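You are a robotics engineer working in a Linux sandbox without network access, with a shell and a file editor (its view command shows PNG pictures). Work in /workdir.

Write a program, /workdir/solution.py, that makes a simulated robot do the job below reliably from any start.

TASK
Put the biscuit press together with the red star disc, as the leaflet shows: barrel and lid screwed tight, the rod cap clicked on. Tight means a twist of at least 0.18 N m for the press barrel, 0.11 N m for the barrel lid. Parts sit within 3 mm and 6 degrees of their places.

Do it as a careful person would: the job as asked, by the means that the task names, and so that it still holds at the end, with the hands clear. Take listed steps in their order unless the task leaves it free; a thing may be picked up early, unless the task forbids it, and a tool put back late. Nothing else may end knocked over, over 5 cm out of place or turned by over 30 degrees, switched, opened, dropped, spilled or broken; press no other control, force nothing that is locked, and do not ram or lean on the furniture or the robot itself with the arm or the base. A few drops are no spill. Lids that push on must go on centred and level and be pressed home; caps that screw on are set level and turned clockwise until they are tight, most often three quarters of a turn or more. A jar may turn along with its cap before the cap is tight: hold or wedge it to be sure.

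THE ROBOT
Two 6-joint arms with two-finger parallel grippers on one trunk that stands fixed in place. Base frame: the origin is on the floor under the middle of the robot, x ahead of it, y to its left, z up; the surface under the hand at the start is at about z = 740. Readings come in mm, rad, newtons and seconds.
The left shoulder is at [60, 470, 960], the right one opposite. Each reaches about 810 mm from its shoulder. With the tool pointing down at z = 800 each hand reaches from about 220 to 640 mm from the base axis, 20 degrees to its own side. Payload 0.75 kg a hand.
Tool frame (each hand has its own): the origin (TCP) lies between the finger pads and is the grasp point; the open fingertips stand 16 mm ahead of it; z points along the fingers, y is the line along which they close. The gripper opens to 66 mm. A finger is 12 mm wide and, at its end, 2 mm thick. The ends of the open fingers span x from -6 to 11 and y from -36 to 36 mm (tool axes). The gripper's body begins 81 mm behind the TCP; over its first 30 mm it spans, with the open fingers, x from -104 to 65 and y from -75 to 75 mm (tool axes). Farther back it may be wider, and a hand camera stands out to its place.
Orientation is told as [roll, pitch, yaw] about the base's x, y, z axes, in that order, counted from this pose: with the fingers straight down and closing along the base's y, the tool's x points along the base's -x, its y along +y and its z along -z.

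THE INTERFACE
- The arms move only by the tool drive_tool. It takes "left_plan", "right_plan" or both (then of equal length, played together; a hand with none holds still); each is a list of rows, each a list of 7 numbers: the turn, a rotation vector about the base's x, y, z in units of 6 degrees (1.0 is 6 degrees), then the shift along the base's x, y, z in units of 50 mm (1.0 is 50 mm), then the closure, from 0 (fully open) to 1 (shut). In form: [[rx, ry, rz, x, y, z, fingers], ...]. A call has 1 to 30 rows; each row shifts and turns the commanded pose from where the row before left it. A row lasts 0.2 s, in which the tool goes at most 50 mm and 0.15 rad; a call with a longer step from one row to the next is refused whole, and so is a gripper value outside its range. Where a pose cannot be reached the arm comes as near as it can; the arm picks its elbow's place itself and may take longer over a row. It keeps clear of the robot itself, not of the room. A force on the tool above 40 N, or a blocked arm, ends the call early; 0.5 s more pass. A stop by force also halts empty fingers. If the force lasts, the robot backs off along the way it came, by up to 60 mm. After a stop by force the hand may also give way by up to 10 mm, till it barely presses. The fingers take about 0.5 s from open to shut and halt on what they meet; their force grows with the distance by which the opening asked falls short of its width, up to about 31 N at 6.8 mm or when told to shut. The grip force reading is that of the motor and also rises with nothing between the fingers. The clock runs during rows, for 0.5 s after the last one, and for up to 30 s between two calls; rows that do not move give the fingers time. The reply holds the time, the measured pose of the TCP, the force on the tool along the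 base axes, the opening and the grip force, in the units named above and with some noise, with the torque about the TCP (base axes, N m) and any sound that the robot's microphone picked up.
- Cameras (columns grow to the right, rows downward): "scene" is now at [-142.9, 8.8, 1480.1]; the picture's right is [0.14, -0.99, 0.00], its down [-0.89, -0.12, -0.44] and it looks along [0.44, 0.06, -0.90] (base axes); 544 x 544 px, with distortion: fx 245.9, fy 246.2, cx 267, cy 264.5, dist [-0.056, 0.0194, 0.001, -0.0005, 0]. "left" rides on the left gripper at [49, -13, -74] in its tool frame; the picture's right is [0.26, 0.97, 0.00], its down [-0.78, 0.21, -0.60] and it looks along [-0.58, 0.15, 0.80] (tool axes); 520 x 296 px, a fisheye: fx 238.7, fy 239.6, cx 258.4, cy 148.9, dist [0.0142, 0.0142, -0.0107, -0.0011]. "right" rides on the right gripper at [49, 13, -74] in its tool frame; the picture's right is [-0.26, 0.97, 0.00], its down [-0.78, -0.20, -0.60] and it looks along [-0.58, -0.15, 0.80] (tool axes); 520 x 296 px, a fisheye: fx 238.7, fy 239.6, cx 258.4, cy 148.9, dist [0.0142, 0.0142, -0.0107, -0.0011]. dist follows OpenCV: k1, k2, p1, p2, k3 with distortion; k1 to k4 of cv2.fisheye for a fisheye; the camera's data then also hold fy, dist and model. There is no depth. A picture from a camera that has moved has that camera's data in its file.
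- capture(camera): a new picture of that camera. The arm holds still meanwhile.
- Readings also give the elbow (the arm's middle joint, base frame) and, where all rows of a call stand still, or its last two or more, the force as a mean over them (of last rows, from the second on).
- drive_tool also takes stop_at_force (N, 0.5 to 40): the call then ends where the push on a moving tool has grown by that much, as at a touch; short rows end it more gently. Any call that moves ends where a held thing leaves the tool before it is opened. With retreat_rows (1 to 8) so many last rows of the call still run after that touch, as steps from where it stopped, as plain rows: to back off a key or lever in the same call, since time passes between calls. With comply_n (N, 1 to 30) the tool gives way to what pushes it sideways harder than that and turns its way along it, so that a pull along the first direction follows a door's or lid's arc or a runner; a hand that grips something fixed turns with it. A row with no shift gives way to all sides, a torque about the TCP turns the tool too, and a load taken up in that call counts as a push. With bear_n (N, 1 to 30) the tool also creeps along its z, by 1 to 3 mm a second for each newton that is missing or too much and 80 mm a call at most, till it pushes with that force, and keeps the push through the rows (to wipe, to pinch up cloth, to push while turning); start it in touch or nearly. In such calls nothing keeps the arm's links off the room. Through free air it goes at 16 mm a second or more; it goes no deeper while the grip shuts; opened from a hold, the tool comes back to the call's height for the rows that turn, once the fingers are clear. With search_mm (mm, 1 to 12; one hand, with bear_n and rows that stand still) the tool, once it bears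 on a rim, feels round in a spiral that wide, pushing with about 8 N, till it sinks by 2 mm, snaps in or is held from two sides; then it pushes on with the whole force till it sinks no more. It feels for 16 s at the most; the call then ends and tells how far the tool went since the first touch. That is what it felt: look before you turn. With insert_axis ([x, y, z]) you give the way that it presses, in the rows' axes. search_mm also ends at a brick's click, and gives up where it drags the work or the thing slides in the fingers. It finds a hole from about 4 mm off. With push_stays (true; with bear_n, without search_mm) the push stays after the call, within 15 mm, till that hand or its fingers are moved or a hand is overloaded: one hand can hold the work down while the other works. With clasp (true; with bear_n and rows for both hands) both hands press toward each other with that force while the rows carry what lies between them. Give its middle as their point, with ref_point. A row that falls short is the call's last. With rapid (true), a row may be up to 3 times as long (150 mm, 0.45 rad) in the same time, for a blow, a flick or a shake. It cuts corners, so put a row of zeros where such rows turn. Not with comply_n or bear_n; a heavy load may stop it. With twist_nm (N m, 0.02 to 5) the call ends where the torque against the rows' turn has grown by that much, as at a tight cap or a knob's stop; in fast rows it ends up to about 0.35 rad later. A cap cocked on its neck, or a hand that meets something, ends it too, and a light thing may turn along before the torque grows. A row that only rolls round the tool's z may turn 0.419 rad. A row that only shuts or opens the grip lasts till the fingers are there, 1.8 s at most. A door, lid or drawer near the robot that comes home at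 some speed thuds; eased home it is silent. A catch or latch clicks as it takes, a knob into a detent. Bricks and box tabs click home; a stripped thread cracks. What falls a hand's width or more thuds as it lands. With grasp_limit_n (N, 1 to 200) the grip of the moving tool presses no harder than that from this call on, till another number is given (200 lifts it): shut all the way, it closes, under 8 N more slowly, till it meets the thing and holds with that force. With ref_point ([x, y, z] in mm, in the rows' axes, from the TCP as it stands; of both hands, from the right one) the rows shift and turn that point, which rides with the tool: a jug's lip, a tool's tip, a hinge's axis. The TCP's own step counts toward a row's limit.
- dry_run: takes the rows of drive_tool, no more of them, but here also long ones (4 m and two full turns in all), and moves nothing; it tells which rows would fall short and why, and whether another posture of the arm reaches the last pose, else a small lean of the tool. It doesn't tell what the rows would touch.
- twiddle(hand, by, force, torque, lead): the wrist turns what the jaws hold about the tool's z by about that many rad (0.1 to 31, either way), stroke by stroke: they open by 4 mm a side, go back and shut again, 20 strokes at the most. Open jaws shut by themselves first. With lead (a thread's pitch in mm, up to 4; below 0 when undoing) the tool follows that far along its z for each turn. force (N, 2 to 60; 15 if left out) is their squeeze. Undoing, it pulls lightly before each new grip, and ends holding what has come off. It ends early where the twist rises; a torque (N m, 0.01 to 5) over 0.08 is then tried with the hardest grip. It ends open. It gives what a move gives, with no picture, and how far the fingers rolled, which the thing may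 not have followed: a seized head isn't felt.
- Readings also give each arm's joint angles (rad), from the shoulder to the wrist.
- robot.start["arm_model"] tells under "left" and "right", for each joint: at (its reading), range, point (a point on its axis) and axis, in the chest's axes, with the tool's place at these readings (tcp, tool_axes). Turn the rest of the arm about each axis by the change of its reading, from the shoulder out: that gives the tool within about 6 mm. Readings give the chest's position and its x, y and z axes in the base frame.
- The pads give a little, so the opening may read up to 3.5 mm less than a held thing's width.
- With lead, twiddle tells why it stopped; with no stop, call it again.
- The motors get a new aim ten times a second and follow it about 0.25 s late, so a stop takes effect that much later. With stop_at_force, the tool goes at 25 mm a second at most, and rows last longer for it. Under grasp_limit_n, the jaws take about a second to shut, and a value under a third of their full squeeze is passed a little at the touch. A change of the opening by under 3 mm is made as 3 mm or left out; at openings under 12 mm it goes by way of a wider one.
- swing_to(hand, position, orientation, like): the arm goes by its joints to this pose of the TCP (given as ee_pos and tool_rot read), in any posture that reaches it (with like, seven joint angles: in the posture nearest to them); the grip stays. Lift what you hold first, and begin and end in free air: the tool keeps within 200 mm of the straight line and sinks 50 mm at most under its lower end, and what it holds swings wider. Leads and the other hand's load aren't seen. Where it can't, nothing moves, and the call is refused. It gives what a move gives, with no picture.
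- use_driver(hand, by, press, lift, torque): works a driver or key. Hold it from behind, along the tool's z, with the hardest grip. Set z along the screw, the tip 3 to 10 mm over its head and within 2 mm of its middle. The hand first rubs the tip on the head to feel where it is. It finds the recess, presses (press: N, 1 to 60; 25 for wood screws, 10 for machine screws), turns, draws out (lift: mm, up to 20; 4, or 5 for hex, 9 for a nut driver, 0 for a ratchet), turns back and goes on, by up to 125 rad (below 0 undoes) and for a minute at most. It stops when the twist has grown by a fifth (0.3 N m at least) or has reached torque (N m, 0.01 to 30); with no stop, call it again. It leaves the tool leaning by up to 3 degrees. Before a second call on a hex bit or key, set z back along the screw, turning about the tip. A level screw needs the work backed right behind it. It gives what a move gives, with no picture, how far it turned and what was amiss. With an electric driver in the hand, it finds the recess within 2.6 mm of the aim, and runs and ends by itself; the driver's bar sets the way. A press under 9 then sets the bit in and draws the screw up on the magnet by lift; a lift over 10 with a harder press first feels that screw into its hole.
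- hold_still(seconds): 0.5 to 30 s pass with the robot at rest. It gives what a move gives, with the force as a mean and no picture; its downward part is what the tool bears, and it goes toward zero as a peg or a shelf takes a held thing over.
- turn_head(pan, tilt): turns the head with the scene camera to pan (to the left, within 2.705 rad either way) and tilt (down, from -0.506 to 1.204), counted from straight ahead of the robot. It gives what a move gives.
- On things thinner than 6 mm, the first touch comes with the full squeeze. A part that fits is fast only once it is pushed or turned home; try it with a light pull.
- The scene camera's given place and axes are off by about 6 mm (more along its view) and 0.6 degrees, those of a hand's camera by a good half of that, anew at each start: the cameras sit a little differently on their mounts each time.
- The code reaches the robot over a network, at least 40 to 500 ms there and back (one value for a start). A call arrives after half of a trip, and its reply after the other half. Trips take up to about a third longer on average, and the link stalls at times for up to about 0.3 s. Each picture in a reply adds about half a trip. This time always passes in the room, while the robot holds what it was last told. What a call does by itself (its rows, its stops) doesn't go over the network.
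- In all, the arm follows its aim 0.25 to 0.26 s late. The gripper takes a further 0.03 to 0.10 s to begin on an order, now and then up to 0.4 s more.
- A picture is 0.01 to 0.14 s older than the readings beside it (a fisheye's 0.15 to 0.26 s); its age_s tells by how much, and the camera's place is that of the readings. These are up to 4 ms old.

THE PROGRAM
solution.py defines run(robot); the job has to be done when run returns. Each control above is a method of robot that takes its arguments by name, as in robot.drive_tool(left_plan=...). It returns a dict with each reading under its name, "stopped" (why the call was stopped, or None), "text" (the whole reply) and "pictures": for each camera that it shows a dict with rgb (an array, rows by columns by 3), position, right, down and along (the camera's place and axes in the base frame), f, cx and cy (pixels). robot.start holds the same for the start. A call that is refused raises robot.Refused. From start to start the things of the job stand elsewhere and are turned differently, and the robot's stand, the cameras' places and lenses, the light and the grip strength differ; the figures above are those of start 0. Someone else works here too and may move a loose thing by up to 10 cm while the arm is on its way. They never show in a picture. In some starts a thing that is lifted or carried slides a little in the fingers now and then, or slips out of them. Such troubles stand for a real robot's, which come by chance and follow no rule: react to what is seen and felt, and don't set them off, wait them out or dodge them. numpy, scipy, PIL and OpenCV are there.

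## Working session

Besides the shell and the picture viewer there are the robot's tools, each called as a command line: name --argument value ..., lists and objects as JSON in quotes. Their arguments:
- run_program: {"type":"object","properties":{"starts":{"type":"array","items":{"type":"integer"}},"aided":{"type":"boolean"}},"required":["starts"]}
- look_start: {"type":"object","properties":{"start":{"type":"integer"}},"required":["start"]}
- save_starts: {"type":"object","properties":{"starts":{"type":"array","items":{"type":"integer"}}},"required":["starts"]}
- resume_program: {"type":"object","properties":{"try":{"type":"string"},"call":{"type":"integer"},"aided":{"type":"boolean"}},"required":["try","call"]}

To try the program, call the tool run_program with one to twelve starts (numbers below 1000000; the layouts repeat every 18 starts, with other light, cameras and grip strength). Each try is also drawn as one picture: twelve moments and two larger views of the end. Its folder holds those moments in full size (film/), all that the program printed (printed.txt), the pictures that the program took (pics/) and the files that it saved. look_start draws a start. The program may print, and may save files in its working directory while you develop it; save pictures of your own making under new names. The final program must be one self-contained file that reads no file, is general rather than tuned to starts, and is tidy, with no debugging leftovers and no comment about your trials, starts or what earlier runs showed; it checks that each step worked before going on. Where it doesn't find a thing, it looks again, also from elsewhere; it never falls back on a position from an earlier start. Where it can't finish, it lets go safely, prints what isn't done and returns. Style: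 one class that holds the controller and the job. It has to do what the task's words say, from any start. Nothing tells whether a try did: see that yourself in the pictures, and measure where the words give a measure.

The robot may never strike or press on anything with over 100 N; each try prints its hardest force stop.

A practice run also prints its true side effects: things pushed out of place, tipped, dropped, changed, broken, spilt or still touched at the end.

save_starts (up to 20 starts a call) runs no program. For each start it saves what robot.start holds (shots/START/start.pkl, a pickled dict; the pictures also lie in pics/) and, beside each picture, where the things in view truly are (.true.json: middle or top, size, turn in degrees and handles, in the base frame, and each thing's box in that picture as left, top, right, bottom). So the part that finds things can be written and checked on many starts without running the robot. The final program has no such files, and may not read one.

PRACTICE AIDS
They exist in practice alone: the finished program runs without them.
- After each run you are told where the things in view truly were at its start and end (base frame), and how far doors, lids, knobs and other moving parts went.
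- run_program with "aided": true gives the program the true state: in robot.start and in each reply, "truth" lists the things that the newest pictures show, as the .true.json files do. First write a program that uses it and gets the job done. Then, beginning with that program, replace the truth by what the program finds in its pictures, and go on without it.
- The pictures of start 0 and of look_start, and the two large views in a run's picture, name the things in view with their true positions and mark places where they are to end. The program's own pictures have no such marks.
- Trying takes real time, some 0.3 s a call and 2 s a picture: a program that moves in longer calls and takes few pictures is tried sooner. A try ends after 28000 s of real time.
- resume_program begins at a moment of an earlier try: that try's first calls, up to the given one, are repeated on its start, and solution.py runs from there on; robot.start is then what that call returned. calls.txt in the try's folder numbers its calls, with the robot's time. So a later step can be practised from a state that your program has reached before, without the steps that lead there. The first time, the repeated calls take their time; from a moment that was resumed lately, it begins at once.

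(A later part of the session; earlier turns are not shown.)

```bash
cd /workdir && cat src/c_find.py
```

```text
    # ---- Finding

    def map_table(self):
        """Finds the leaflet, and the table between it and the boards, in the scene camera's picture."""
        picture = develop(self.robot.capture(camera="scene")["pictures"]["scene"])
        pixels = project(picture, carry(inverse(picture.given), GROUND))
        classes = colour_classes(picture, table_colour(picture))
        taken = blur(sample(classes["table"] * (picture.smooth[..., 0] < 240), pixels), 4) < 0.5
        taken = cv2.morphologyEx(taken.astype(np.uint8), cv2.MORPH_CLOSE, np.ones((7, 7)))
        self.bare_table = 1 - grown(cv2.morphologyEx(taken, cv2.MORPH_OPEN, np.ones((61, 61))), 2)
        paper = sample(classes["white"], pixels)
        grid = np.stack(np.meshgrid(*[np.arange(-260, 261, CELL)] * 2, [0], indexing="ij"), -1)[:, :, 0]
        best = (0.5, None)
        for yaw in np.arange(-30, 31, 2) * DEG:
            depth, side, _ = np.moveaxis(grid @ turn(yaw * UP), -1, 0)
            low, side = (depth > 0) & (depth < 40), np.abs(side)
            zones = [(1.0, low & (side < 205)), (-0.7, (depth < 0) & (depth > -20) & (side < 205)),
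                     (0.3, low & (side > 180) & (side < 210)), (-0.6, low & (side > 215) & (side < 245))]
            merit = cv2.filter2D(paper, -1, sum(weight * zone / zone.sum() for weight, zone in zones),
                                 borderType=cv2.BORDER_CONSTANT)
            foot = GROUND.reshape(-1, 3)[merit.argmax()]
            best = max(best, (merit.max(), pose(turn(yaw * UP), foot)), key=lambda option: option[0])
        if best[1] is not None:
            self.put("leaflet", None, best[1], np.diag([18, 12, 3, 1 * DEG, 1 * DEG, 2 * DEG])**2)

    def open_ground(self):
        """The mask of the ground that is within reach and not behind the leaflet."""
        mask = np.min([spacing_from(arm.shoulder) for arm in self.arms.values()], 0) < 720
        if "leaflet" in self.bodies:
            depth, side, _ = np.moveaxis(carry(inverse(self.where("leaflet")), GROUND), -1, 0)
            mask &= (depth < 30) | (np.abs(side) > 200 + 0.15 * depth)
        return mask

    def colours(self, picture):
        if picture.classes is None:
            if picture.hand not in self.table_colours:
                self.table_colours[picture.hand] = table_colour(picture)
            picture.classes = colour_classes(picture, self.table_colours[picture.hand])
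        return picture.classes

    def unclaimed(self, picture, name):
        """The mask of the pixels that show neither a hand nor another part."""
        pieces = [corners for corners, _ in self.blockers(name, picture.camera, picture.hand)[1]]
        for other in (self.bodies.keys() & PROFILES.keys()) - {name}:
            pieces += part_pieces(other, self.relative(other, picture.camera)[0])
        return 1 - grown(cover(picture, pieces), 1)

    def candidates(self, picture, free, name):
        """Points on the sight lines to the patches that may be a part's mark, the likeliest first."""
        mark, classes, points = MARKS[name], self.colours(picture), GROUND + 18 * UP
        pixels = project(picture, carry(inverse(self.where(picture.camera)), points))
        colour, radius, around = mark.colour, mark.radius, classes["table"] + classes["wood"]
        if name == "grip":
            colour, radius, around = "hole", 4, 0.45 * classes["wood"]
        patch, around = (sample(plan * free.astype(np.float32), pixels, cv2.BORDER_CONSTANT)
                         for plan in (classes[colour], around))
        response = blur(patch, 0.55 * radius) - blur(patch, 1.3 * radius)
        response *= ramp(blur(around, 2 * radius), 0.15, 0.4) * self.open_ground() * in_picture(picture, pixels)
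        peaks = (response > 0.08) & (response == cv2.dilate(response, np.ones((9, 9))))
        return points[peaks][np.argsort(-response[peaks])[:4]]

    def evidence(self, picture, free, name, fit):
        """How well a fit and the picture explain each other; nothing if the colours are wrong."""
        if (fit is None or fit.merit < 0.35
                or in_picture(picture, project(picture, carry(fit.pose, SKINS[name]))).mean() < 0.8):
            return 0
        mark, classes = MARKS[name], self.colours(picture)
        patch = cover(picture, [carry(fit.pose, drum(mark.radius, mark.low, mark.high))]) > 0
        whole = cover(picture, part_pieces(name, fit.pose))
        around = grown(whole, 5) > grown(whole, 2)
        own, ground = classes[mark.colour], classes["table"] + classes["wood"]
        if (free[whole > 0].mean() < 0.75 or ground[around].mean() < 0.33
                or (own * free)[patch].mean() < (0.28 if mark.colour == "teal" and mark.radius < 20 else 0.55)
                or name == "cap" and own[around].mean() > 0.25):
            return 0
        facing = (fit.normals @ circle(1, 0)[:6, :2].T)**4
        if (fit.support @ facing / facing.sum(0)).min() < 0.66 * fit.score and name != "rod":
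            return 0  # it is borne out by edges of one direction only
        drawn = np.zeros_like(whole)
        drawn[tuple(fit.pixels.round().astype(int).T[::-1])] = 1
        edges = picture.edges * grown(whole, 2) * free
        explained = (edges * grown(drawn, 1)).sum() / edges.sum()
        upright = (self.where(picture.camera) @ fit.pose)[2, 2] > np.cos(10 * DEG)
        return (fit.merit + 0.04 * upright) * fit.count / (fit.count + 30) * (0.4 + explained)

    def detect(self, picture, name, least=LEAST_EVIDENCE):
        """Looks all over a picture for a part that lies loose, in any way that it may lie."""
        mark, camera, free = MARKS[name], self.where(picture.camera), self.unclaimed(picture, name)
        height = mark.high if name == "grip" else (mark.low + mark.high) / 2
        spread = slack(5, 5, 3 if len(mark.tilts) == 1 else 8, height)
        best = None
        for point in self.candidates(picture, free, name):
            ray = unit(point - camera[:3, 3])
            for axis in resting_axes(mark.tilts):
                guess = pose(align(UP, axis)) @ shift(z=-height)
                rise = BOARD_Z - carry(guess, SKINS[name])[:, 2].min() - camera[2, 3]
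                guess = shift(*(camera[:3, 3] + ray * rise / ray[2])) @ guess
                along = np.r_[ray @ guess[:3, :3], 0, 0, 0]
                fit = self.match(picture, name, inverse(camera) @ guess, spread + 12**2 * np.outer(along, along))
                evidence = self.evidence(picture, free, name, fit)
                if evidence > least:
                    best, least = fit, evidence
            if best and least > SURE_EVIDENCE:
                break
        self.last_fit = best
        if best:
            self.enter(picture, name, best)
            self.bodies[name].evidence = least
        return best is not None

    def enter(self, picture, name, fit):
        """Takes in a part that was detected, afresh unless it lies as it was thought to."""
        found = self.where(picture.camera) @ fit.pose
        if name in self.bodies and self.bodies[name].parent is None:
            known = self.where(name)
            if np.linalg.norm((found - known)[:3, 3]) < 40 and angle(found[:3, 2], known[:3, 2]) < 12 * DEG:
                spin = pose(align(known[:3, 2], found[:3, 2]) @ known[:3, :3], found[:3, 3])
                change = adjoint(inverse(found) @ spin)
                fit.pose, fit.information = fit.pose @ inverse(found) @ spin, change.T @ fit.information @ change
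                if self.fuse(picture, name, fit):
                    return
                found = spin
        self.put(name, None, found, slack(60, 60, 30), STANDING if name == "racked rod" else None)
        self.fuse(picture, name, fit)
        self.settle(name)

    def scan(self, hand, names):
        """Checks the named parts in a new picture, and looks for better places for those in doubt."""
        picture = self.take_picture(hand)
        for name in [name for name in names if name in self.bodies]:
            fit = self.track(picture, name)
            evidence = self.evidence(picture, self.unclaimed(picture, name), name, fit)
            if evidence > LEAST_EVIDENCE and self.fuse(picture, name, fit):
                self.bodies[name].evidence = max(evidence, self.bodies[name].evidence) + 0.05
        for name in names:
            if self.certainty(name) < SURE_EVIDENCE:
                self.detect(picture, name, max(self.certainty(name), LEAST_EVIDENCE))
        if "leaflet" in self.bodies:
            free = 1 - grown(1 - self.unclaimed(picture, "leaflet"), 4)
            picture.maps = [maps * free for maps in picture.maps]
            self.sight_edges(picture, "leaflet", 5, 2 * DEG)

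    def certainty(self, name):
        return self.bodies[name].evidence if name in self.bodies else 0

    def settle(self, name):
        """Tells the filter that a part rests on the table or a board; the ring and the rod stand upright."""
        part = self.where(name)
        floor, doubt = {"ring": (TABLE_Z, 1), "racked rod": (BOARD_Z, 1)}.get(name, (BOARD_Z + 5 * ("disc" in name), 5))
        resting = shift(z=floor - carry(part, SKINS[name])[:, 2].min()) @ part
        row = np.r_[part[2, :3], 0, 0, 0] / doubt
        information = np.outer(row, row)
        if len(MARKS[name].tilts) == 1 and part[2, 2] > np.cos(12 * DEG):
            resting = pose(align(part[:3, 2], UP) @ part[:3, :3], (*part[:2, 3], floor))
            information[3:5, 3:5] += np.eye(2) / (0.4 * doubt * DEG)**2
        self.correct(name, None, resting, information)

    def overviews(self):
        """Brings the hands in turn to poses from which they overlook the table."""
        for x, y, lean in SURVEY:
            for hand in HANDS:
                side = np.sign(self.arms[hand].shoulder[1])
                tool = pose(turn([0, -lean * DEG, 0]) @ TOOL_DOWN, (x, y * side, 1000))
                q, cost = self.rate_poses(hand, tool[None, None], OPEN, self.obstacles(hand, other_arm=False))
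                if np.isfinite(cost[0]) and not self.riders(hand):
                    self.make_room(hand, tool[:3, 3])
                    self.set_fingers(hand, OPEN)
                    self.travel(hand, q[0])
                    yield hand

    def survey(self):
        """Calibrates the cameras, maps the table and finds the parts."""
        for hand in HANDS:
            self.set_fingers(hand, OPEN)
            self.sight_edges(self.take_picture(hand), hand, 0.25, 0.2 * DEG)
            self.swing_by_robot(hand, self.home(hand))
        self.map_table()
        for count, hand in enumerate(self.overviews()):
            self.scan(hand, AT_THE_START)
            if count >= 3 and min(map(self.certainty, AT_THE_START)) > LEAST_EVIDENCE + 0.05:
                break

    def views_of(self, point, distances):
        """Brings a free hand to look down on a point from several sides."""
        free = [hand for hand in HANDS if not self.riders(hand)]
        hand = min(free, key=lambda side: np.linalg.norm(self.where(side)[:3, 3] - point))
        self.make_room(hand, point)
        x, y, _ = self.arms[hand].shoulder - point
        for aside in (0, 55 * DEG, -55 * DEG):
            if self.watch(hand, point, np.arctan2(y, x) + aside, 2, distances, (0, 12, 24)):
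                yield hand

    def find_loose(self, name):
        """Looks for a part round its last place, and then all over the table."""
        views = self.overviews()
        self.base_placed &= name != self.base
        if name in self.bodies:
            self.attach(name, None)
            self.bodies[name].play = STANDING if name == "racked rod" else free_play(name)
            views = chain(self.views_of(np.r_[self.middle(name)[:2], BOARD_Z], (290, 330)), views)
        for hand in views:
            self.scan(hand, [name])
            if self.certainty(name) > GOOD_EVIDENCE:
                return
        if not self.certainty(name):
            raise RuntimeError(f"the {name} can't be found")

    def seat(self, name, local, doubt):
        """Tells the filter that a part is on the press, at a pose whose height is known to `doubt`."""
        self.put(name, self.base, local, 6 * SEATS[name].play + slack(0, doubt, 0), SEATS[name].play)
        self.bodies[name].evidence = SURE_EVIDENCE

    def find_on_press(self, name):
        """Looks for a part on the press: where it should be, else wherever it may have come to rest there."""
        body = self.bodies[name]
        guesses = [(body.local, LEAST_SCORE + 0.05)] if body.parent == self.base else []
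        guesses += [(guess, GOOD_SCORE) for guess in perches(name)]
        point, last = carry(self.where(self.base) @ guesses[0][0], UP[None] * HEIGHT[name] / 2)[0], self.where(name)
        near = [hand for hand in HANDS if np.linalg.norm(self.where(hand + " camera")[:3, 3] - point) < 270]
        near.sort(key=lambda hand: np.linalg.norm(self.where(hand)[:3, 3] - point))
        press_seen = False
        for hand in chain(near, self.views_of(point, (190, 220, 250))):
            picture, fits = self.take_picture(hand), []
            press_seen |= bool(self.observe(picture, self.base))
            for guess, least in guesses:
                self.seat(name, guess, 2.5)
                fit = self.track(picture, name)
                if fit and fit.count > 50 and fit.score > least:
                    fits.append((fit.merit - least, guess, fit))
                    if least < GOOD_SCORE and fit.score > GOOD_SCORE + 0.05:
                        break
            if fits and press_seen:
                _, guess, fit = max(fits, key=lambda option: option[0])
                self.seat(name, guess, 2.5)
                if self.fuse(picture, name, fit):
                    return True
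            self.put(name, None, last, free_play(name))
        if not press_seen:
            self.doubt(self.base, "has gone")
        return False

    def locate(self, name):
        """Looks for a part unless its place is well known."""
        if self.certainty(name) > GOOD_EVIDENCE:
            return
        near = name in SEATS and name in self.bodies and np.linalg.norm(self.relative(name, self.base)[0][:2, 3]) < 40
        if not (near and self.find_on_press(name)):
            self.find_loose(name)

    def doubt(self, name, trouble):
        """Gives up on the present attempt; the part will be looked for in the next."""
        self.bodies[name].evidence = 0
        raise RuntimeError(f"the {name} {trouble}")

    def free_spot(self, radius, cost, ignore):
        """The spot of least cost among those with bare table all round; the ignored parts are about to move."""
        bare = self.bare_table.copy()
        for name in (self.bodies.keys() & PROFILES.keys()) - set(ignore):
            shadow = (carry(self.where(name), SKINS[name]) - GROUND[0, 0])[:, 1::-1] / CELL
            cv2.fillConvexPoly(bare, cv2.convexHull(shadow.astype(np.int32)), 0)
        room = CELL * cv2.distanceTransform(np.pad(bare, 1), cv2.DIST_L2, 5)[1:-1, 1:-1]
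        cost = cost + 3 * np.maximum(radius + 30 - room, 0) + 20 * np.maximum(radius + 12 - room, 0)
        return GROUND.reshape(-1, 3)[cost.argmin()]
```

```bash
cd /workdir && cat src/d_motion.py src/e_plan.py
```

```text
    # ---- Motion

    def send(self, hand, rows):
        for first in range(0, len(rows), 30):
            self.read(self.robot.drive_tool(**{hand + "_plan": rows[first:first + 30]}))
            if self.reply["stopped"]:
                break
        return self.reply["stopped"]

    def aim_along(self, hand, aims):
        """Moves the joints' aims through the given ones, a row for each."""
        arm = self.arms[hand]
        poses = forward(arm.shoulder, np.array([arm.aim, *aims]))
        rows = []
        for a, b in zip(poses, poses[1:]):
            spin, step = turn_vector(b[:3, :3] @ a[:3, :3].T), b[:3, 3] - a[:3, 3]
            count = int(max(np.linalg.norm(spin) / 0.145, np.linalg.norm(step) / 48)) + 1
            rows += [[*(spin / (6 * DEG * count)).tolist(), *(step / (50 * count)).tolist(), arm.closure]] * count
        stopped = self.send(hand, rows)
        arm.aim = arm.q + arm.bias if stopped else aims[-1]
        return stopped

    def drive(self, hand, path, touching=False, load=0.0):
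        """Leads the joints along a path of readings, aiming ahead by what their friction takes up.

        In free air the aim returns to the middle of the dead band at the end, so the arm can't creep.
        """
        arm = self.arms[hand]
        path = np.vstack([arm.q, path])
        bands = dead_band(arm.shoulder, path)
        leads = [np.clip(arm.aim - arm.q - arm.bias, -bands[0], bands[0])]
        for step, band in zip(np.diff(path, axis=0), bands[1:]):
            leads.append(np.where(np.abs(step) > 2e-4, np.sign(step) * band, leads[-1]))
        aims = list(path + arm.bias + np.array([leads[1], *leads[1:]]) + load)
        aims += [aims[-1]] * 2 + [aims[-1] if touching else path[-1] + arm.bias]
        stopped = self.aim_along(hand, aims)
        if not stopped and not touching:
            lag = aims[-2] - arm.q
            moved = (np.abs(arm.q - path[0]) > 2e-3) & ((arm.q - path[0]) * leads[-1] > 0)
            bias = lag - np.where(moved, leads[-1], np.clip(lag - arm.bias, -bands[-1], bands[-1]))
            gain = np.where(moved & (np.abs(path[-1] - path[0]).max() < 0.15), 0.4, 1)
            bias = arm.bias + gain * (bias - arm.bias)
            arm.bias = np.clip(bias, SAG - 0.035, SAG + 0.035)
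            arm.aim = arm.aim + arm.bias - bias
        return stopped

    def relax(self, hand):
        """Takes the load off a hand that presses on something."""
        arm = self.arms[hand]
        self.aim_along(hand, np.linspace(arm.aim, arm.q + arm.bias, 4)[1:])

    def rates(self, hand, point):
        """3 x 6: how a point that rides with the tool moves for a turn of each joint."""
        return (adjoint(shift(*-point)) @ self.frame(hand)[1][:, self.arms[hand].at][:, :6])[:3]

    def share(self, hand, point):
        """How far each joint's aim must lead it for a push of one newton straight down at a point."""
        return -self.rates(hand, point)[2] * 1e-3 / STIFFNESS

    def push(self, hand):
        return self.reply[hand + "_ft_force"][2]

    def press(self, hand, point, force, lowest):
        """Presses straight down at a point, each joint by its share, until the tool sinks to a height."""
        arm = self.arms[hand]
        share = self.share(hand, point)
        for _ in range(12):
            missing = force - self.push(hand)
            if missing < 0.1 * force or self.where(hand)[2, 3] < lowest:
                break
            aim = arm.aim + share * min(missing, 10 if self.push(hand) < 18 else 5)
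            if self.aim_along(hand, [(arm.aim + aim) / 2] + [aim] * 4):
                break

    def postures(self, hand, tools):
        """The joint readings (..., 2, 6) that bring the tool to true poses, and how well they suit."""
        arm = self.arms[hand]
        true = solve_arm(arm.shoulder, tools)
        q = true - arm.error[:6]
        wrist = tools[..., :3, 3] - HAND_LENGTH * tools[..., :3, 2] - arm.shoulder
        span = np.linalg.norm(wrist, axis=-1)[..., None]
        room = np.minimum(q - JOINT_LOW, JOINT_HIGH - q).min(-1)
        bend = np.abs(true[..., 4])
        cost = (np.maximum(span - 550, 0) / 25)**2 + (np.maximum(0.5 - bend, 0) / 0.15)**2
        cost += (np.maximum(0.35 - room, 0) / 0.2)**2 + 0.25 * np.maximum(np.abs(q[..., 3]) - 1, 0)**2
        cramped = np.linalg.norm(wrist[..., :2], axis=-1)[..., None] < 170
        return q, np.where((span > 597) | (room < 0.06) | (bend < 0.12) | cramped, np.inf, cost)

    def nearest_posture(self, hand, tool, near):
        both = self.postures(hand, tool)[0]
        both += 2 * np.pi * np.round((near - both) / (2 * np.pi))
        return both[np.abs(both - near).sum(1).argmin()]

    def line(self, hand, target, speed=10.0, touching=False, load=0.0):
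        """Moves the tool straight to a true pose, by `speed` mm a row."""
        arm, start = self.arms[hand], self.where(hand)
        gap = difference(start, target)
        count = int(max(np.linalg.norm(gap[:3]), 100 * np.linalg.norm(gap[3:])) / speed) + 1
        path = [arm.q]
        for share in np.arange(1, count + 1) / count:
            path.append(self.nearest_posture(hand, start @ nudge(share * gap), path[-1] + arm.error[6:])
                        - arm.error[6:])
        return self.drive(hand, np.clip(path[1:], JOINT_LOW, JOINT_HIGH), touching, load)

    def trim(self, hand, target, point, tolerance, height_weight=0.4):
        """Takes out what is left between tool and target at a point of the tool, by few joints."""
        arm = self.arms[hand]
        weights = np.array([1, 1, height_weight, 25, 25, 8])
        for _ in range(8):
            tool, twists = self.frame(hand)
            here, there = carry(tool, point[None])[0], carry(target, point[None])[0]
            gap = weights * np.r_[there - here, turn_vector(target[:3, :3] @ tool[:3, :3].T)]
            if np.linalg.norm(gap[:2]) < tolerance and np.linalg.norm(gap[2:]) < tolerance + 0.5:
                return
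            rates = weights[:, None] * (adjoint(shift(*-here)) @ twists[:, arm.at][:, :6])
            for joints in ([3, 4], [0, 3, 4, 5], [0, 1, 3, 4, 5], [0, 2, 3, 4, 5], list(range(6))):
                step = np.zeros(6)
                step[joints] = np.linalg.lstsq(rates[:, joints], gap, rcond=None)[0]
                left = gap - rates @ step
                if np.linalg.norm(left[:2]) < tolerance / 2 and np.linalg.norm(left[2:]) < tolerance + 0.3:
                    break
            step *= np.abs(step) > 7e-4
            self.drive(hand, np.clip(arm.q + step * min(1, 0.1 / (np.abs(step).max() + 1e-9)),
                                     JOINT_LOW, JOINT_HIGH))

    def swing(self, hand, q):
        """Goes by the joints; the robot's own swing takes the wrist through its straight posture."""
        arm = self.arms[hand]
        path = np.linspace(arm.q, q, int(np.abs(q - arm.q).max() / 0.06) + 2)[1:]
        straight = np.flatnonzero(np.abs(path[:, 4]) < 0.15)
        if len(straight):
            if straight[0]:
                self.drive(hand, path[:straight[0]])
            last = min(straight[-1] + 1, len(path) - 1)
            for i in [*range(straight[0] + 6, last, 6), last]:
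                self.swing_by_robot(hand, path[i])
            path = path[last:]
        return self.drive(hand, path)

    def swing_by_robot(self, hand, q):
        arm = self.arms[hand]
        q = q + arm.bias
        tool = forward(arm.shoulder, q)
        orientation = Rotation.from_matrix(tool[:3, :3] @ TOOL_DOWN).as_euler("xyz")
        self.read(self.robot.swing_to(hand=hand, position=tool[:3, 3].tolist(), orientation=orientation.tolist(),
                                      like=np.insert(q * arm.signs, 2, 0).tolist()))
        arm.aim = q

    def set_fingers(self, hand, width):
        arm, closure = self.arms[hand], float(np.clip(1 - width / OPEN, 0, 1))
        if closure != arm.closure:
            arm.closure = closure
            self.send(hand, [[0.0] * 6 + [closure]] * 3)

    # ---- Planning

    def obstacles(self, hand, ignore=(), other_arm=True, drop=0.0):
        """Points on everything that a hand has to keep clear of; the other hand is about to go down by `drop`."""
        ignore = {hand, *self.riders(hand), *ignore}
        points = [carry(self.where(name), SKINS[name]) for name, body in self.bodies.items()
                  if name in SKINS and not {name, body.parent} & ignore]
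        points.append(np.linspace((PLATE_X, -600, PLATE_Z), (PLATE_X, 600, PLATE_Z), 120))
        if other_arm:
            arm = self.arms[OTHER[hand]]
            for corners in hand_pieces(arm.width):
                edges = np.linspace(corners[:, None], corners[None], 5).reshape(-1, 3)
                edges = carry(self.where(OTHER[hand]), np.unique(edges.round(), axis=0))
                points += [edges - UP * depth for depth in np.linspace(0, drop, 1 + int(np.ceil(drop / 35)))]
            elbow, wrist, _, _ = links(arm.shoulder, arm.q)
            points += [np.linspace(elbow, wrist, 10) + 45 * way for way in np.vstack([np.eye(3), -np.eye(3)])]
        return np.vstack(points)

    def clearance(self, tools, width, points, load=None, floor=BOARD_Z):
        """The least gap at each tool pose; the hand's body has to keep 10 mm more than the fingers."""
        pieces = hand_pieces(width) + ([] if load is None else [load])
        gaps = np.full(len(tools), 60.0)
        for i, corners in enumerate(pieces):
            extra = 10 if 2 <= i < 2 + len(HAND_BOXES) else 0
            placed = carry(tools, corners)
            gaps = np.minimum(gaps, placed[..., 2].min(1) - (BOARD_Z if extra else floor) - extra)
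            gaps = np.minimum(gaps, np.maximum(placed[..., 0] - PLATE_X, placed[..., 2] - PLATE_Z).min(1) - 10)
            planes = np.unique(ConvexHull(corners).equations.round(3), axis=0).astype(np.float32)
            for k in np.flatnonzero(gaps > -5):
                near = points[((points > placed[k].min(0) - 40) & (points < placed[k].max(0) + 40)).all(1)]
                if len(near):
                    local = (near - tools[k, :3, 3]) @ tools[k, :3, :3]
                    gaps[k] = min(gaps[k], (local @ planes[:, :3].T + planes[:, 3]).max(1).min() - extra)
        return gaps

    def load(self, hand):
        for name in self.riders(hand):
            return carry(self.bodies[name].local, drum(RADIUS[name], 0, HEIGHT[name]))

    def home(self, hand):
        side = np.sign(self.arms[hand].shoulder[1])
        return np.array([-side * 0.5, -0.55, 2.1, 0.0, 1.45, 0.0])

    def route(self, hand, goal):
        """The postures on a way to a goal that is clear of everything known, or None."""
        arm = self.arms[hand]
        points, load = self.obstacles(hand), self.load(hand)

        def gaps(path):
            return self.clearance(forward(arm.shoulder, path + arm.error[:6]), arm.width, points, load)

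        def raised(q, rise):
            tool = forward(arm.shoulder, q + arm.error[:6])
            inward = unit((arm.shoulder - tool[:3, 3]) * (1, 1, 0))
            lifted = self.nearest_posture(hand, shift(*(rise * (UP + 0.35 * inward))) @ tool, q)
            return np.clip(lifted, JOINT_LOW, JOINT_HIGH)

        routes = [[]] + [route for rise in (40, 90, 150) for route in (
            [raised(arm.q, rise)], [raised(goal, rise)], [raised(arm.q, rise), raised(goal, rise)])]
        for _ in range(40):
            middle = raised(arm.q + (goal - arm.q) * self.random.random(6), 80)
            middle[:3] += (self.home(hand) - middle)[:3] * self.random.random(3)
            routes.append([raised(arm.q, 60 * self.random.random()), middle,
                           raised(goal, 60 * self.random.random())])
        ends = gaps(np.array([arm.q, goal]))
        best = (-np.inf, None)
        for route in routes:
            stops = [arm.q, *route, goal]
            path = np.vstack([np.linspace(a, b, int(np.abs((b - a) * (3, 3, 3, 1.5, 1.5, 1)).max() / 0.12) + 2)
                              for a, b in zip(stops, stops[1:])])
            tips = forward(arm.shoulder, path)[:, :3, 3]
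            needed = np.minimum(np.min([ends[i] - 1 + 0.15 * np.linalg.norm(tips - tips[-i], axis=1)
                                        for i in (0, 1)], axis=0), 20)
            best = max(best, ((gaps(path) - needed).min(), stops[1:]), key=lambda option: option[0])
            if best[0] > 0:
                break
        return best[1] if best[0] > -10 else None

    def follow(self, hand, route):
        if route is None:
            raise RuntimeError(f"there is no clear way for the {hand} hand")
        for q in route:
            if self.swing(hand, q):
                raise RuntimeError(f"the {hand} arm was stopped on its way")

    def travel(self, hand, goal):
        self.follow(hand, self.route(hand, goal))

    def park(self, hand):
        if np.abs(self.arms[hand].q - self.home(hand))[:3].max() > 0.1:
            self.travel(hand, np.r_[self.home(hand)[:5], np.clip(self.arms[hand].q[5], -0.5, 0.5)])

    def make_room(self, hand, point):
        other = OTHER[hand]
        if np.linalg.norm((self.where(other)[:3, 3] - point)[:2]) < 330:
            self.park(other)

    def rate_poses(self, hand, stages, width, points, floor=BOARD_Z):
        """Costs of short moves, each given as its tool poses (stage, move, 4, 4), and their first postures."""
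        q, cost = self.postures(hand, stages)
        cost = cost.max(0) + np.where(np.abs(np.diff(q, axis=0)).max((0, 3), initial=0) > 1.2, np.inf, 0)
        cost += 0.1 * np.abs(q[0] - self.arms[hand].q)[..., 3:].sum(-1)
        q, cost = q[0, np.arange(len(cost)), cost.argmin(1)], cost.min(1)
        for tools in stages[::-1]:
            live = np.flatnonzero(np.isfinite(cost))
            gaps = self.clearance(tools[live], width, points, floor=floor)
            cost[live] += np.where(gaps < 0, np.inf, 4 * np.exp(-np.abs(gaps) / 4)) / len(stages)
        return q, cost

    def watch(self, hand, target, bearing, weight, distances=(135, 165, 200, 250), leans=(10, 22, 34, 46, 58),
              drop=0.0):
        """Brings a hand's camera to look at a point from about a bearing, past the other hand; False if it can't."""
        way, lean, distance = (grid.ravel() for grid in np.meshgrid(
            np.arange(0, 360, 12) * DEG, np.array(leans) * DEG, distances))
        camera = self.bodies[hand + " camera"].local[:3, 3]
        sight = unit([-0.45, -camera[1] / 110, 0.89])
        rotation = turn(way[:, None] * UP) @ TOOL_DOWN @ turn(lean[:, None] * (0, -1, 0))
        tools = pose(rotation, target) @ pose(position=-camera - distance[:, None] * sight)
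        eyes = carry(tools, camera[None])[:, 0]
        q, cost = self.rate_poses(hand, tools[None], OPEN + 24, self.obstacles(hand, drop=drop))
        cost += (distance / 110)**2 + ((lean - np.mean(leans) * DEG) / (25 * DEG))**2
        cost += 20 * (eyes[:, 0] < PLATE_X + 10)
        cost += weight * angle((eyes - target)[:, :2], (np.cos(bearing), np.sin(bearing)))**2
        for corners in hand_pieces(self.arms[OTHER[hand]].width)[2:]:
            cost += 20 * behind_piece(carry(self.where(OTHER[hand]), corners), eyes, target, 8)
        self.set_fingers(hand, OPEN)
        for _ in range(4):
            best = cost.argmin()
            route = self.route(hand, q[best]) if np.isfinite(cost[best]) else None
            if route is not None:
                self.follow(hand, route)
                return True
            cost[np.linalg.norm(eyes - eyes[best], axis=1) < 50] = np.inf
        return False
```

```bash
cd /workdir && cat src/f_job.py
```

```text
    # ---- Handling

    def holder(self, name):
        parent = self.bodies[name].parent if name in self.bodies else None
        return parent if parent in HANDS else None

    def around(self, hand, name, place):
        """The obstacles to putting a part at a place; the press is none if that is where it goes."""
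        onto_press = np.linalg.norm((place - self.where(self.base))[:2, 3]) < 15
        return self.obstacles(hand, [name] + [self.base] * int(onto_press), other_arm=False)

    def plan_grasp(self, name, holds, places, part=None):
        """Picks hand, hold and opening so that the part can be taken and brought to the poses `places`."""
        part = self.where(name) if part is None else part
        floor = min(BOARD_Z, carry(part, SKINS[name])[:, 2].min())
        options = []
        for hand, (rank, hold) in product(HANDS, enumerate(holds)):
            if self.riders(hand) not in ([], [name]):
                continue
            spin, lean = (grid.ravel() for grid in np.meshgrid(SPINS, np.array(hold.leans) * DEG))
            grasps = grasp_pose(hold, spin, lean)
            cost = 0.4 * np.arange(len(hold.leans)) + (4 if name == "rod" else 0.5) * rank
            if len(places):
                stages = np.array([place @ grasps for place in places])
                there = self.rate_poses(hand, stages, 2 * hold.radius + 10, self.around(hand, name, places[-1]),
                                        TABLE_Z - 3)[1]
                cost += there.reshape(len(hold.leans), -1).min(1)
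            cost = np.repeat(cost, len(SPINS))
            stages = np.array([part @ grasps @ shift(z=-back) for back in (hold.standoff + 30, hold.standoff, 0)])
            points = self.obstacles(hand, [name], other_arm=False)
            for width, penalty in ((min(OPEN, 2 * hold.radius + 20), 0), (2 * hold.radius + 9, 1.5)):
                q, here = self.rate_poses(hand, stages, width, points, floor)
                best = (cost + here).argmin()
                options.append(Record(cost=(cost + here)[best] + penalty, hand=hand, q=q[best], width=width,
                                      tool=part @ grasps[best], lean=lean[best], hold=hold))
        return min(options, key=lambda option: option.cost)

    def plan_carry(self, hand, name, places):
        """The posture, and its cost, for bringing a held part to the poses `places`, turned about its axis at will."""
        spins = pose(turn(SPINS[:, None] * UP))
        stages = np.array([place @ spins @ inverse(self.bodies[name].local) for place in places])
        q, cost = self.rate_poses(hand, stages, self.arms[hand].width + 6, self.around(hand, name, places[-1]),
                                  TABLE_Z - 6)
        cost += 0.3 * q[:, 5]**2
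        return Record(cost=cost.min(), q=q[cost.argmin()])

    def grasp_target(self, name, plan):
        """The planned grasp, brought onto the part's latest pose."""
        part = self.where(name)
        closing = part[:3, :3].T @ plan.tool[:3, 1]
        return part @ grasp_pose(plan.hold, np.array(np.arctan2(-closing[0], closing[1])), plan.lean)

    def recognise(self, hand, name, afresh=False):
        """Looks at a part, and at what it sits on, from near. Afresh, every way that it may lie is tried."""
        picture, parent = self.take_picture(hand), self.bodies[name].parent
        if parent is not None:
            self.observe(picture, parent)
        elif afresh and len(MARKS[name].tilts) > 1:
            tracked = self.evidence(picture, self.unclaimed(picture, name), name, self.track(picture, name))
            if self.detect(picture, name, max(tracked + 0.03, LEAST_EVIDENCE)):
                return True
        return self.observe(picture, name)

    def approach(self, name, holds, places):
        """Brings the open fingers round a part, guided by the hand's camera."""
        for _ in range(4):
            plan = self.plan_grasp(name, holds, places)
            if not np.isfinite(plan.cost):
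                raise RuntimeError(f"the {name} can't be taken as it lies")
            hand, hold, before = plan.hand, plan.hold, self.where(name)
            self.make_room(hand, plan.tool[:3, 3])
            self.set_fingers(hand, OPEN)
            self.travel(hand, plan.q)
            if not self.recognise(hand, name, afresh=True):
                self.doubt(name, "isn't where it was seen")
            now = self.where(name)
            if np.linalg.norm((now - before)[:3, 3]) < 20 and angle(now[:3, 2], before[:3, 2]) < 9 * DEG:
                break
        else:
            self.doubt(name, "doesn't lie still")
        self.line(hand, self.grasp_target(name, plan) @ shift(z=-hold.standoff))
        if not self.recognise(hand, name):
            self.line(hand, self.where(hand) @ shift(z=-30))
            self.doubt(name, "isn't where it was seen")
        self.set_fingers(hand, plan.width)
        target = self.grasp_target(name, plan)
        self.trim(hand, target @ shift(z=-hold.standoff), hold.point, 1.5)
        self.line(hand, target @ shift(z=-1), speed=5)
        self.recognise(hand, name)
        self.trim(hand, self.grasp_target(name, plan), hold.point, 0.7, 1.1 if hold.point[2] > 13 else 0.7)
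        self.arms[hand].hold = hold
        return hand

    def grip(self, hand, name):
        """Shuts the fingers on a part, which they draw to their middle. It can still slide and swivel there."""
        body, hold = self.bodies[name], self.arms[hand].hold
        self.attach(name, hand)
        self.set_fingers(hand, 0)
        self.check_hold(hand, name)
        self.loosen(name, slack(1, 0.7, 2, hold.height))
        centre = carry(body.local, hold.height * UP[None])[0] * (1, 0, 1)
        axis = body.local[:3, 2]
        pinched = pose(align(axis, unit(axis * (1, 0, 1))) @ body.local[:3, :3], centre) @ shift(z=-hold.height)
        closing = pinched[1, :3]
        rows = np.array([np.r_[closing, 0, 0, 0] / 0.5, np.r_[0, 0, 0, np.cross(UP, closing)] / (1 * DEG)])
        rows = rows @ adjoint(shift(z=-hold.height))
        self.correct(name, hand, pinched, rows.T @ rows)
        body.play = spread_at(inverse(body.local) @ shift(*hold.point), [1, 0.2, 1.3, 0.4 * DEG, 2 * DEG, 0.4 * DEG])

    def check_hold(self, hand, name):
        """Ends the attempt if the fingers' opening says that they don't hold the part; it is taken to have fallen."""
        if abs(self.arms[hand].width - 2 * self.arms[hand].hold.radius + 1.5) > 3.5:
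            self.let_go(hand, None, back=25)
            if self.bodies[name].parent is None:
                part = self.where(name)
                self.bodies[name].local = shift(z=min(0, BOARD_Z - carry(part, SKINS[name])[:, 2].min())) @ part
            self.doubt(name, "isn't between the fingers")

    def let_go(self, hand, parent, back=45.0, opening=10.0):
        """Opens a little and draws the fingers back."""
        self.relax(hand)
        for name in self.riders(hand):
            self.attach(name, parent)
            self.bodies[name].play = free_play(name)
            self.loosen(name, slack(1, 1, 1))
        self.set_fingers(hand, self.arms[hand].width + opening)
        self.line(hand, self.where(hand) @ shift(z=-back), speed=6)

    def lift(self, hand, name):
        """Grips a part and lifts it clear of what it lies on or in, unless it is on its way into the press."""
        on_press = name in self.riders(self.base)
        self.grip(hand, name)
        if not self.entered(name):
            rise = SEATS[name].entry + 15 - self.height_of(name) if on_press else 45 if name == "rod" else 30
            self.line(hand, shift(z=rise) @ self.where(hand), speed=6)
            self.check_hold(hand, name)
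        self.look(hand, [name])
        return hand

    def take(self, name, places):
        """Gets a part into a hand in such a way that it can be brought to the poses `places`."""
        for _ in range(3):
            hand = self.holder(name)
            if hand is None:
                self.locate(name)
                if np.isfinite(self.plan_grasp(name, HOLDS[name], places).cost):
                    hand = self.lift(self.approach(name, HOLDS[name], places), name)
            if hand is not None:
                self.check_hold(hand, name)
                if (any(self.arms[hand].hold is hold for hold in HOLDS[name])
                        and np.isfinite(self.plan_carry(hand, name, places).cost)):
                    return hand
            self.restage(name, places)
        raise RuntimeError(f"the {name} can't be taken in a way that suits")

    def restage(self, name, places):
        """Takes a part in any way, and puts it down at a spot from which it can be brought to `places`."""
        hand, options = self.holder(name), []
        cost = 0.2 * spacing_from(self.middle(name)) + 3 * np.maximum(330 - GROUND[..., 0], 0)
        cost += 3 * np.maximum(170 - spacing_from(self.middle(self.base)), 0) * (name != self.base)
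        for arm in self.arms.values():
            spot = self.free_spot(np.hypot(RADIUS[name], HEIGHT[name] / 2),
                                  cost + np.abs(spacing_from(arm.shoulder) - 380), [name])
            for rest in resting_poses(name, spot):
                way = [shift(z=35) @ rest, rest]
                onward = self.plan_grasp(name, HOLDS[name], places, rest).cost + 2 * (rest[2, 2] < 0.5)
                if np.isfinite(onward):
                    plan = self.plan_carry(hand, name, way) if hand else self.plan_grasp(name, SPARE_HOLDS[name], way)
                    options.append((onward + plan.cost, way))
        cost, way = min(options, key=lambda option: option[0], default=(np.inf, None))
        if not np.isfinite(cost):
            self.doubt(name, "can't be moved as it lies")
        self.set_down(hand or self.lift(self.approach(name, SPARE_HOLDS[name], way), name), name, way)

    def carry_to(self, hand, name, places):
        plan = self.plan_carry(hand, name, places)
        if not np.isfinite(plan.cost):
            raise RuntimeError(f"the {name} can't be brought to its place as it is held")
        self.make_room(hand, places[0][:3, 3])
        self.travel(hand, plan.q)
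        self.check_hold(hand, name)

    def tool_for(self, hand, name, place):
        """The tool pose that brings a held part onto the axis and height of `place` with the least turn."""
        part = self.where(name)
        goal = pose(align(part[:3, 2], place[:3, 2]) @ part[:3, :3], place[:3, 3])
        return goal @ inverse(self.bodies[name].local)

    def set_down(self, hand, name, way):
        """Puts a held part on the table, at the last of the poses `way`."""
        self.carry_to(hand, name, way)
        self.look(hand, [name])
        above = self.tool_for(hand, name, shift(z=8) @ way[-1])
        self.line(hand, above)
        self.trim(hand, above, self.arms[hand].hold.point, 1.2)
        self.line(hand, shift(z=-12) @ above, speed=2.5, touching=True)
        self.let_go(hand, None)
        self.loosen(name, slack(2, 2, 3))
        if not self.look(hand, [name])[name]:
            self.doubt(name, "didn't stay where it was put")
        self.bodies[name].evidence = SURE_EVIDENCE

    # ---- Fitting

    def level(self, height, guide=None):
        """The pose on a guide's axis, or the press's, at a height above the press's foot."""
        axis = self.where(guide or self.base)
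        return axis @ shift(z=(carry(self.where(self.base), height * UP[None])[0] - axis[:3, 3]) @ axis[:3, 2])

    def height_of(self, name):
        return self.relative(name, self.base)[0][2, 3]

    def entered(self, name, off=7.0, tilt=12 * DEG):
        """Whether a part is on the press's axis and has begun to go in."""
        part = self.relative(name, self.base)[0]
        return (name in SEATS and np.linalg.norm(part[:2, 3]) < off and part[2, 2] > np.cos(tilt)
                and SEATS[name].low - 5 < part[2, 3] < SEATS[name].entry - 2)

    def seated(self, name):
        seat = SEATS[name]
        return self.entered(name, 4.0, seat.lean) and seat.low < self.height_of(name) < seat.high

    def way_in(self, name):
        return [self.level(SEATS[name].entry + 18), self.level(SEATS[name].end)]

    def supervise(self, hand, name, bearing):
        """Sets the other hand's camera on the place where a held part goes in."""
        point = self.level(min(SEATS[name].entry, self.height_of(name)))[:3, 3]
        side = np.sign(self.arms[OTHER[hand]].shoulder[1])
        self.watch(OTHER[hand], point, side * bearing, 25, drop=max(self.height_of(name) - SEATS[name].end, 0))

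    def line_up(self, hand, name, guide, mouth, aside, tolerance):
        """Holds a part just over a mouth, from where the shoulder alone takes it in; both cameras check."""
        names = [*self.stack(), name]
        foot = self.bodies[name].local[:3, 3]
        for _ in range(5):
            self.check_hold(hand, name)
            views = [self.look(side, names) for side in (OTHER[hand], hand)]
            for needed in (self.base, name):
                if not any(view[needed] for view in views):
                    self.doubt(needed, "doesn't show")
            entry = self.level(mouth, guide) @ shift(*aside)
            way = self.rates(hand, entry[:3, 3])[:, 1]
            hover = shift(*(HOVER * way / way[2])) @ entry
            miss = inverse(hover) @ self.where(name)
            self.trace('miss', miss[:3, 3], angle(miss[:3, 2], UP) / DEG)
            off = np.linalg.norm(miss[:2, 3])
            if off < tolerance and abs(miss[2, 3]) < 1.5 and miss[2, 2] > np.cos(1.5 * DEG):
                return
            target = self.tool_for(hand, name, hover)
            if miss[2, 3] > 5:
                if off > 2:
                    self.line(hand, shift(z=miss[2, 3] - 2) @ target, speed=4)
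                self.line(hand, shift(z=1.5) @ target, speed=5)
            self.trim(hand, target, foot, tolerance)
            if off < 1.5 and abs(miss[2, 3]) < 3:
                return

    def feed(self, hand, name, guide, mouth, depth, tolerance, force=0.0):
        """Gets a held part `depth` deep into a narrow mouth, trying round about while it is held up."""
        arm = self.arms[hand]
        if self.height_of(name) < mouth - depth - 1:
            return
        for count, aside in enumerate(SEARCH):
            if count % 2:
                self.supervise(hand, name, BEARINGS[count // 2 % 3])
            self.line_up(hand, name, guide, mouth, aside * tolerance, tolerance)
            rate = -self.rates(hand, self.where(name)[:3, 3])[2, 1]
            for extra in (1, 3):
                step = (self.height_of(name) - mouth + depth + extra) / rate
                self.drive(hand, arm.q + np.outer([0.5, 1], [0, step, 0, 0, 0, 0]), touching=True)
                self.trace('sank', name, mouth, self.relative(name, self.base)[0][:3, 3], self.reply[hand + "_ft_force"], self.true(name, "ring"))
                if self.height_of(name) < mouth - depth:
                    return
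            if force:
                lowest = self.where(hand)[2, 3] - (self.height_of(name) - mouth + depth)
                self.press(hand, self.where(name)[:3, 3], force, lowest)
                self.trace('pressed', name, mouth, self.relative(name, self.base)[0][:3, 3], self.reply[hand + "_ft_force"], self.true(name, "ring"))
                if self.height_of(name) < mouth - depth:
                    return
                self.relax(hand)
            self.drive(hand, [arm.q - [0, (mouth + HOVER - min(self.height_of(name), mouth)) / rate, 0, 0, 0, 0]])
        raise RuntimeError(f"the {name} doesn't go in")

    def lower(self, hand, name, guide, height, force=0.0):
        """Lowers a held part along its guide in stages, until it is at a height or held up against a force."""
        load, step = min(max(self.push(hand) - 3, 0), force), 12
        for _ in range(40):
            self.check_hold(hand, name)
            before = self.height_of(name)
            if before < height + 1.5:
                break
            stage = max(height, before - step)
            stopped = self.line(hand, self.tool_for(hand, name, self.level(stage, guide)), speed=4, touching=True,
                                load=load * self.share(hand, self.where(name)[:3, 3]))
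            self.trace('lowered', name, stage, load, self.relative(name, self.base)[0][:3, 3], self.reply[hand + "_ft_force"], self.true(name, "ring"))
            now = self.height_of(name)
            if stopped or now > before - 1.5 and (load >= force or self.push(hand) > force):
                break
            load = np.clip(load + 0.45 * (now - stage), 0, force)
            step = 12 if self.push(hand) < 19 else 6

    def bring(self, name):
        """Fetches a part and holds it over the press, seen from two sides by the other hand; None if it sits already."""
        hand = self.holder(name)
        if hand is None or not self.entered(name):
            self.place_press()
        if hand is None:
            self.locate(name)
            if self.seated(name):
                return None
        places = self.way_in(name)
        hand = self.take(name, places)
        if not self.entered(name):
            self.carry_to(hand, name, places)
        self.supervise(hand, name, BEARINGS[1])
        self.look(OTHER[hand], [*self.stack(), name])
        self.supervise(hand, name, BEARINGS[2])
        return hand

    def release(self, hand, name, height, **how):
        """Lets go of a part on the press, and checks that it comes to sit at about a height.

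        One that is held up well above its place is drawn back instead.
        """
        seat = SEATS[name]
        if name not in ("disc", "piston") and self.holder(name) and self.height_of(name) > seat.high + 2:
            self.relax(hand)
            self.line(hand, shift(z=seat.entry + 12 - self.height_of(name)) @ self.where(hand), speed=4)
            raise RuntimeError(f"the {name} is held up")
        self.let_go(hand, self.base, **how)
        self.put(name, self.base, shift(z=height), seat.play)
        self.locate(name)
        self.look(OTHER[hand], self.stack())
        self.trace('confirm', name, height, self.relative(name, self.base)[0][:3, 3], angle(self.relative(name, self.base)[0][:3, 2], UP) / DEG)
        if not self.seated(name):
            raise RuntimeError(f"the {name} doesn't sit right")

    def screw(self, name, torque, height):
        """Turns a part clockwise, stroke by stroke, until it takes a torque, and checks that it is down at a height.

        The hand's push holds the press on the table. It is raised as long as the press turns along too early.
        """
        self.seat(name, shift(z=self.height_of(name)), 1.5)
        hold = SCREWING_HOLDS[name]
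        hand = self.approach(name, [hold], [])
        arm, force, twists = self.arms[hand], 10.0, [0.0] * 3
        for _ in range(9):
            self.drive(hand, np.linspace(arm.q, np.r_[arm.q[:5], -STROKE], 12)[1:])
            self.look(hand, self.stack())
            target = self.grasp_target(name, Record(tool=self.where(hand), hold=hold, lean=0.0))
            self.trim(hand, target, hold.point, 0.8)
            lowest = self.where(hand)[2, 3] - 9
            self.set_fingers(hand, 0)
            self.check_hold(hand, name)
            tight = False
            while arm.q[5] < STROKE - 0.2 and not tight and len(twists) < 150:
                self.press(hand, self.where(name)[:3, 3], force, lowest)
                roll = 0.2 if twists[-1] > 0.11 else min(1.1, STROKE - arm.q[5])
                self.aim_along(hand, [arm.aim + [0, 0, 0, 0, 0, roll]] * 3)
                twists.append(self.reply[hand + "_ft_torque"][2])
                self.trace('turned', arm.q[5], twists[-1], (arm.aim - arm.q - arm.bias)[5] * 1e3, self.reply[hand + "_ee_pos"], self.reply[hand + "_ft_force"], self.true(name, "ring"))
                tight = min(twists[-3:]) > 0.11 and np.mean(twists[-3:]) > torque
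                if 0.11 < twists[-1] < torque + 0.02:
                    force = min(force + 3, 27)
            self.loosen(self.base, slack(3, 0, 0))
            if tight:
                self.release(hand, name, height, back=hold.standoff)
                if abs(self.height_of(name) - height) < 3:
                    return
                break
            self.relax(hand)
            self.set_fingers(hand, OPEN)
            self.loosen(name, slack(0.2, 2, 0))
        raise RuntimeError(f"the {name} isn't screwed home")
```

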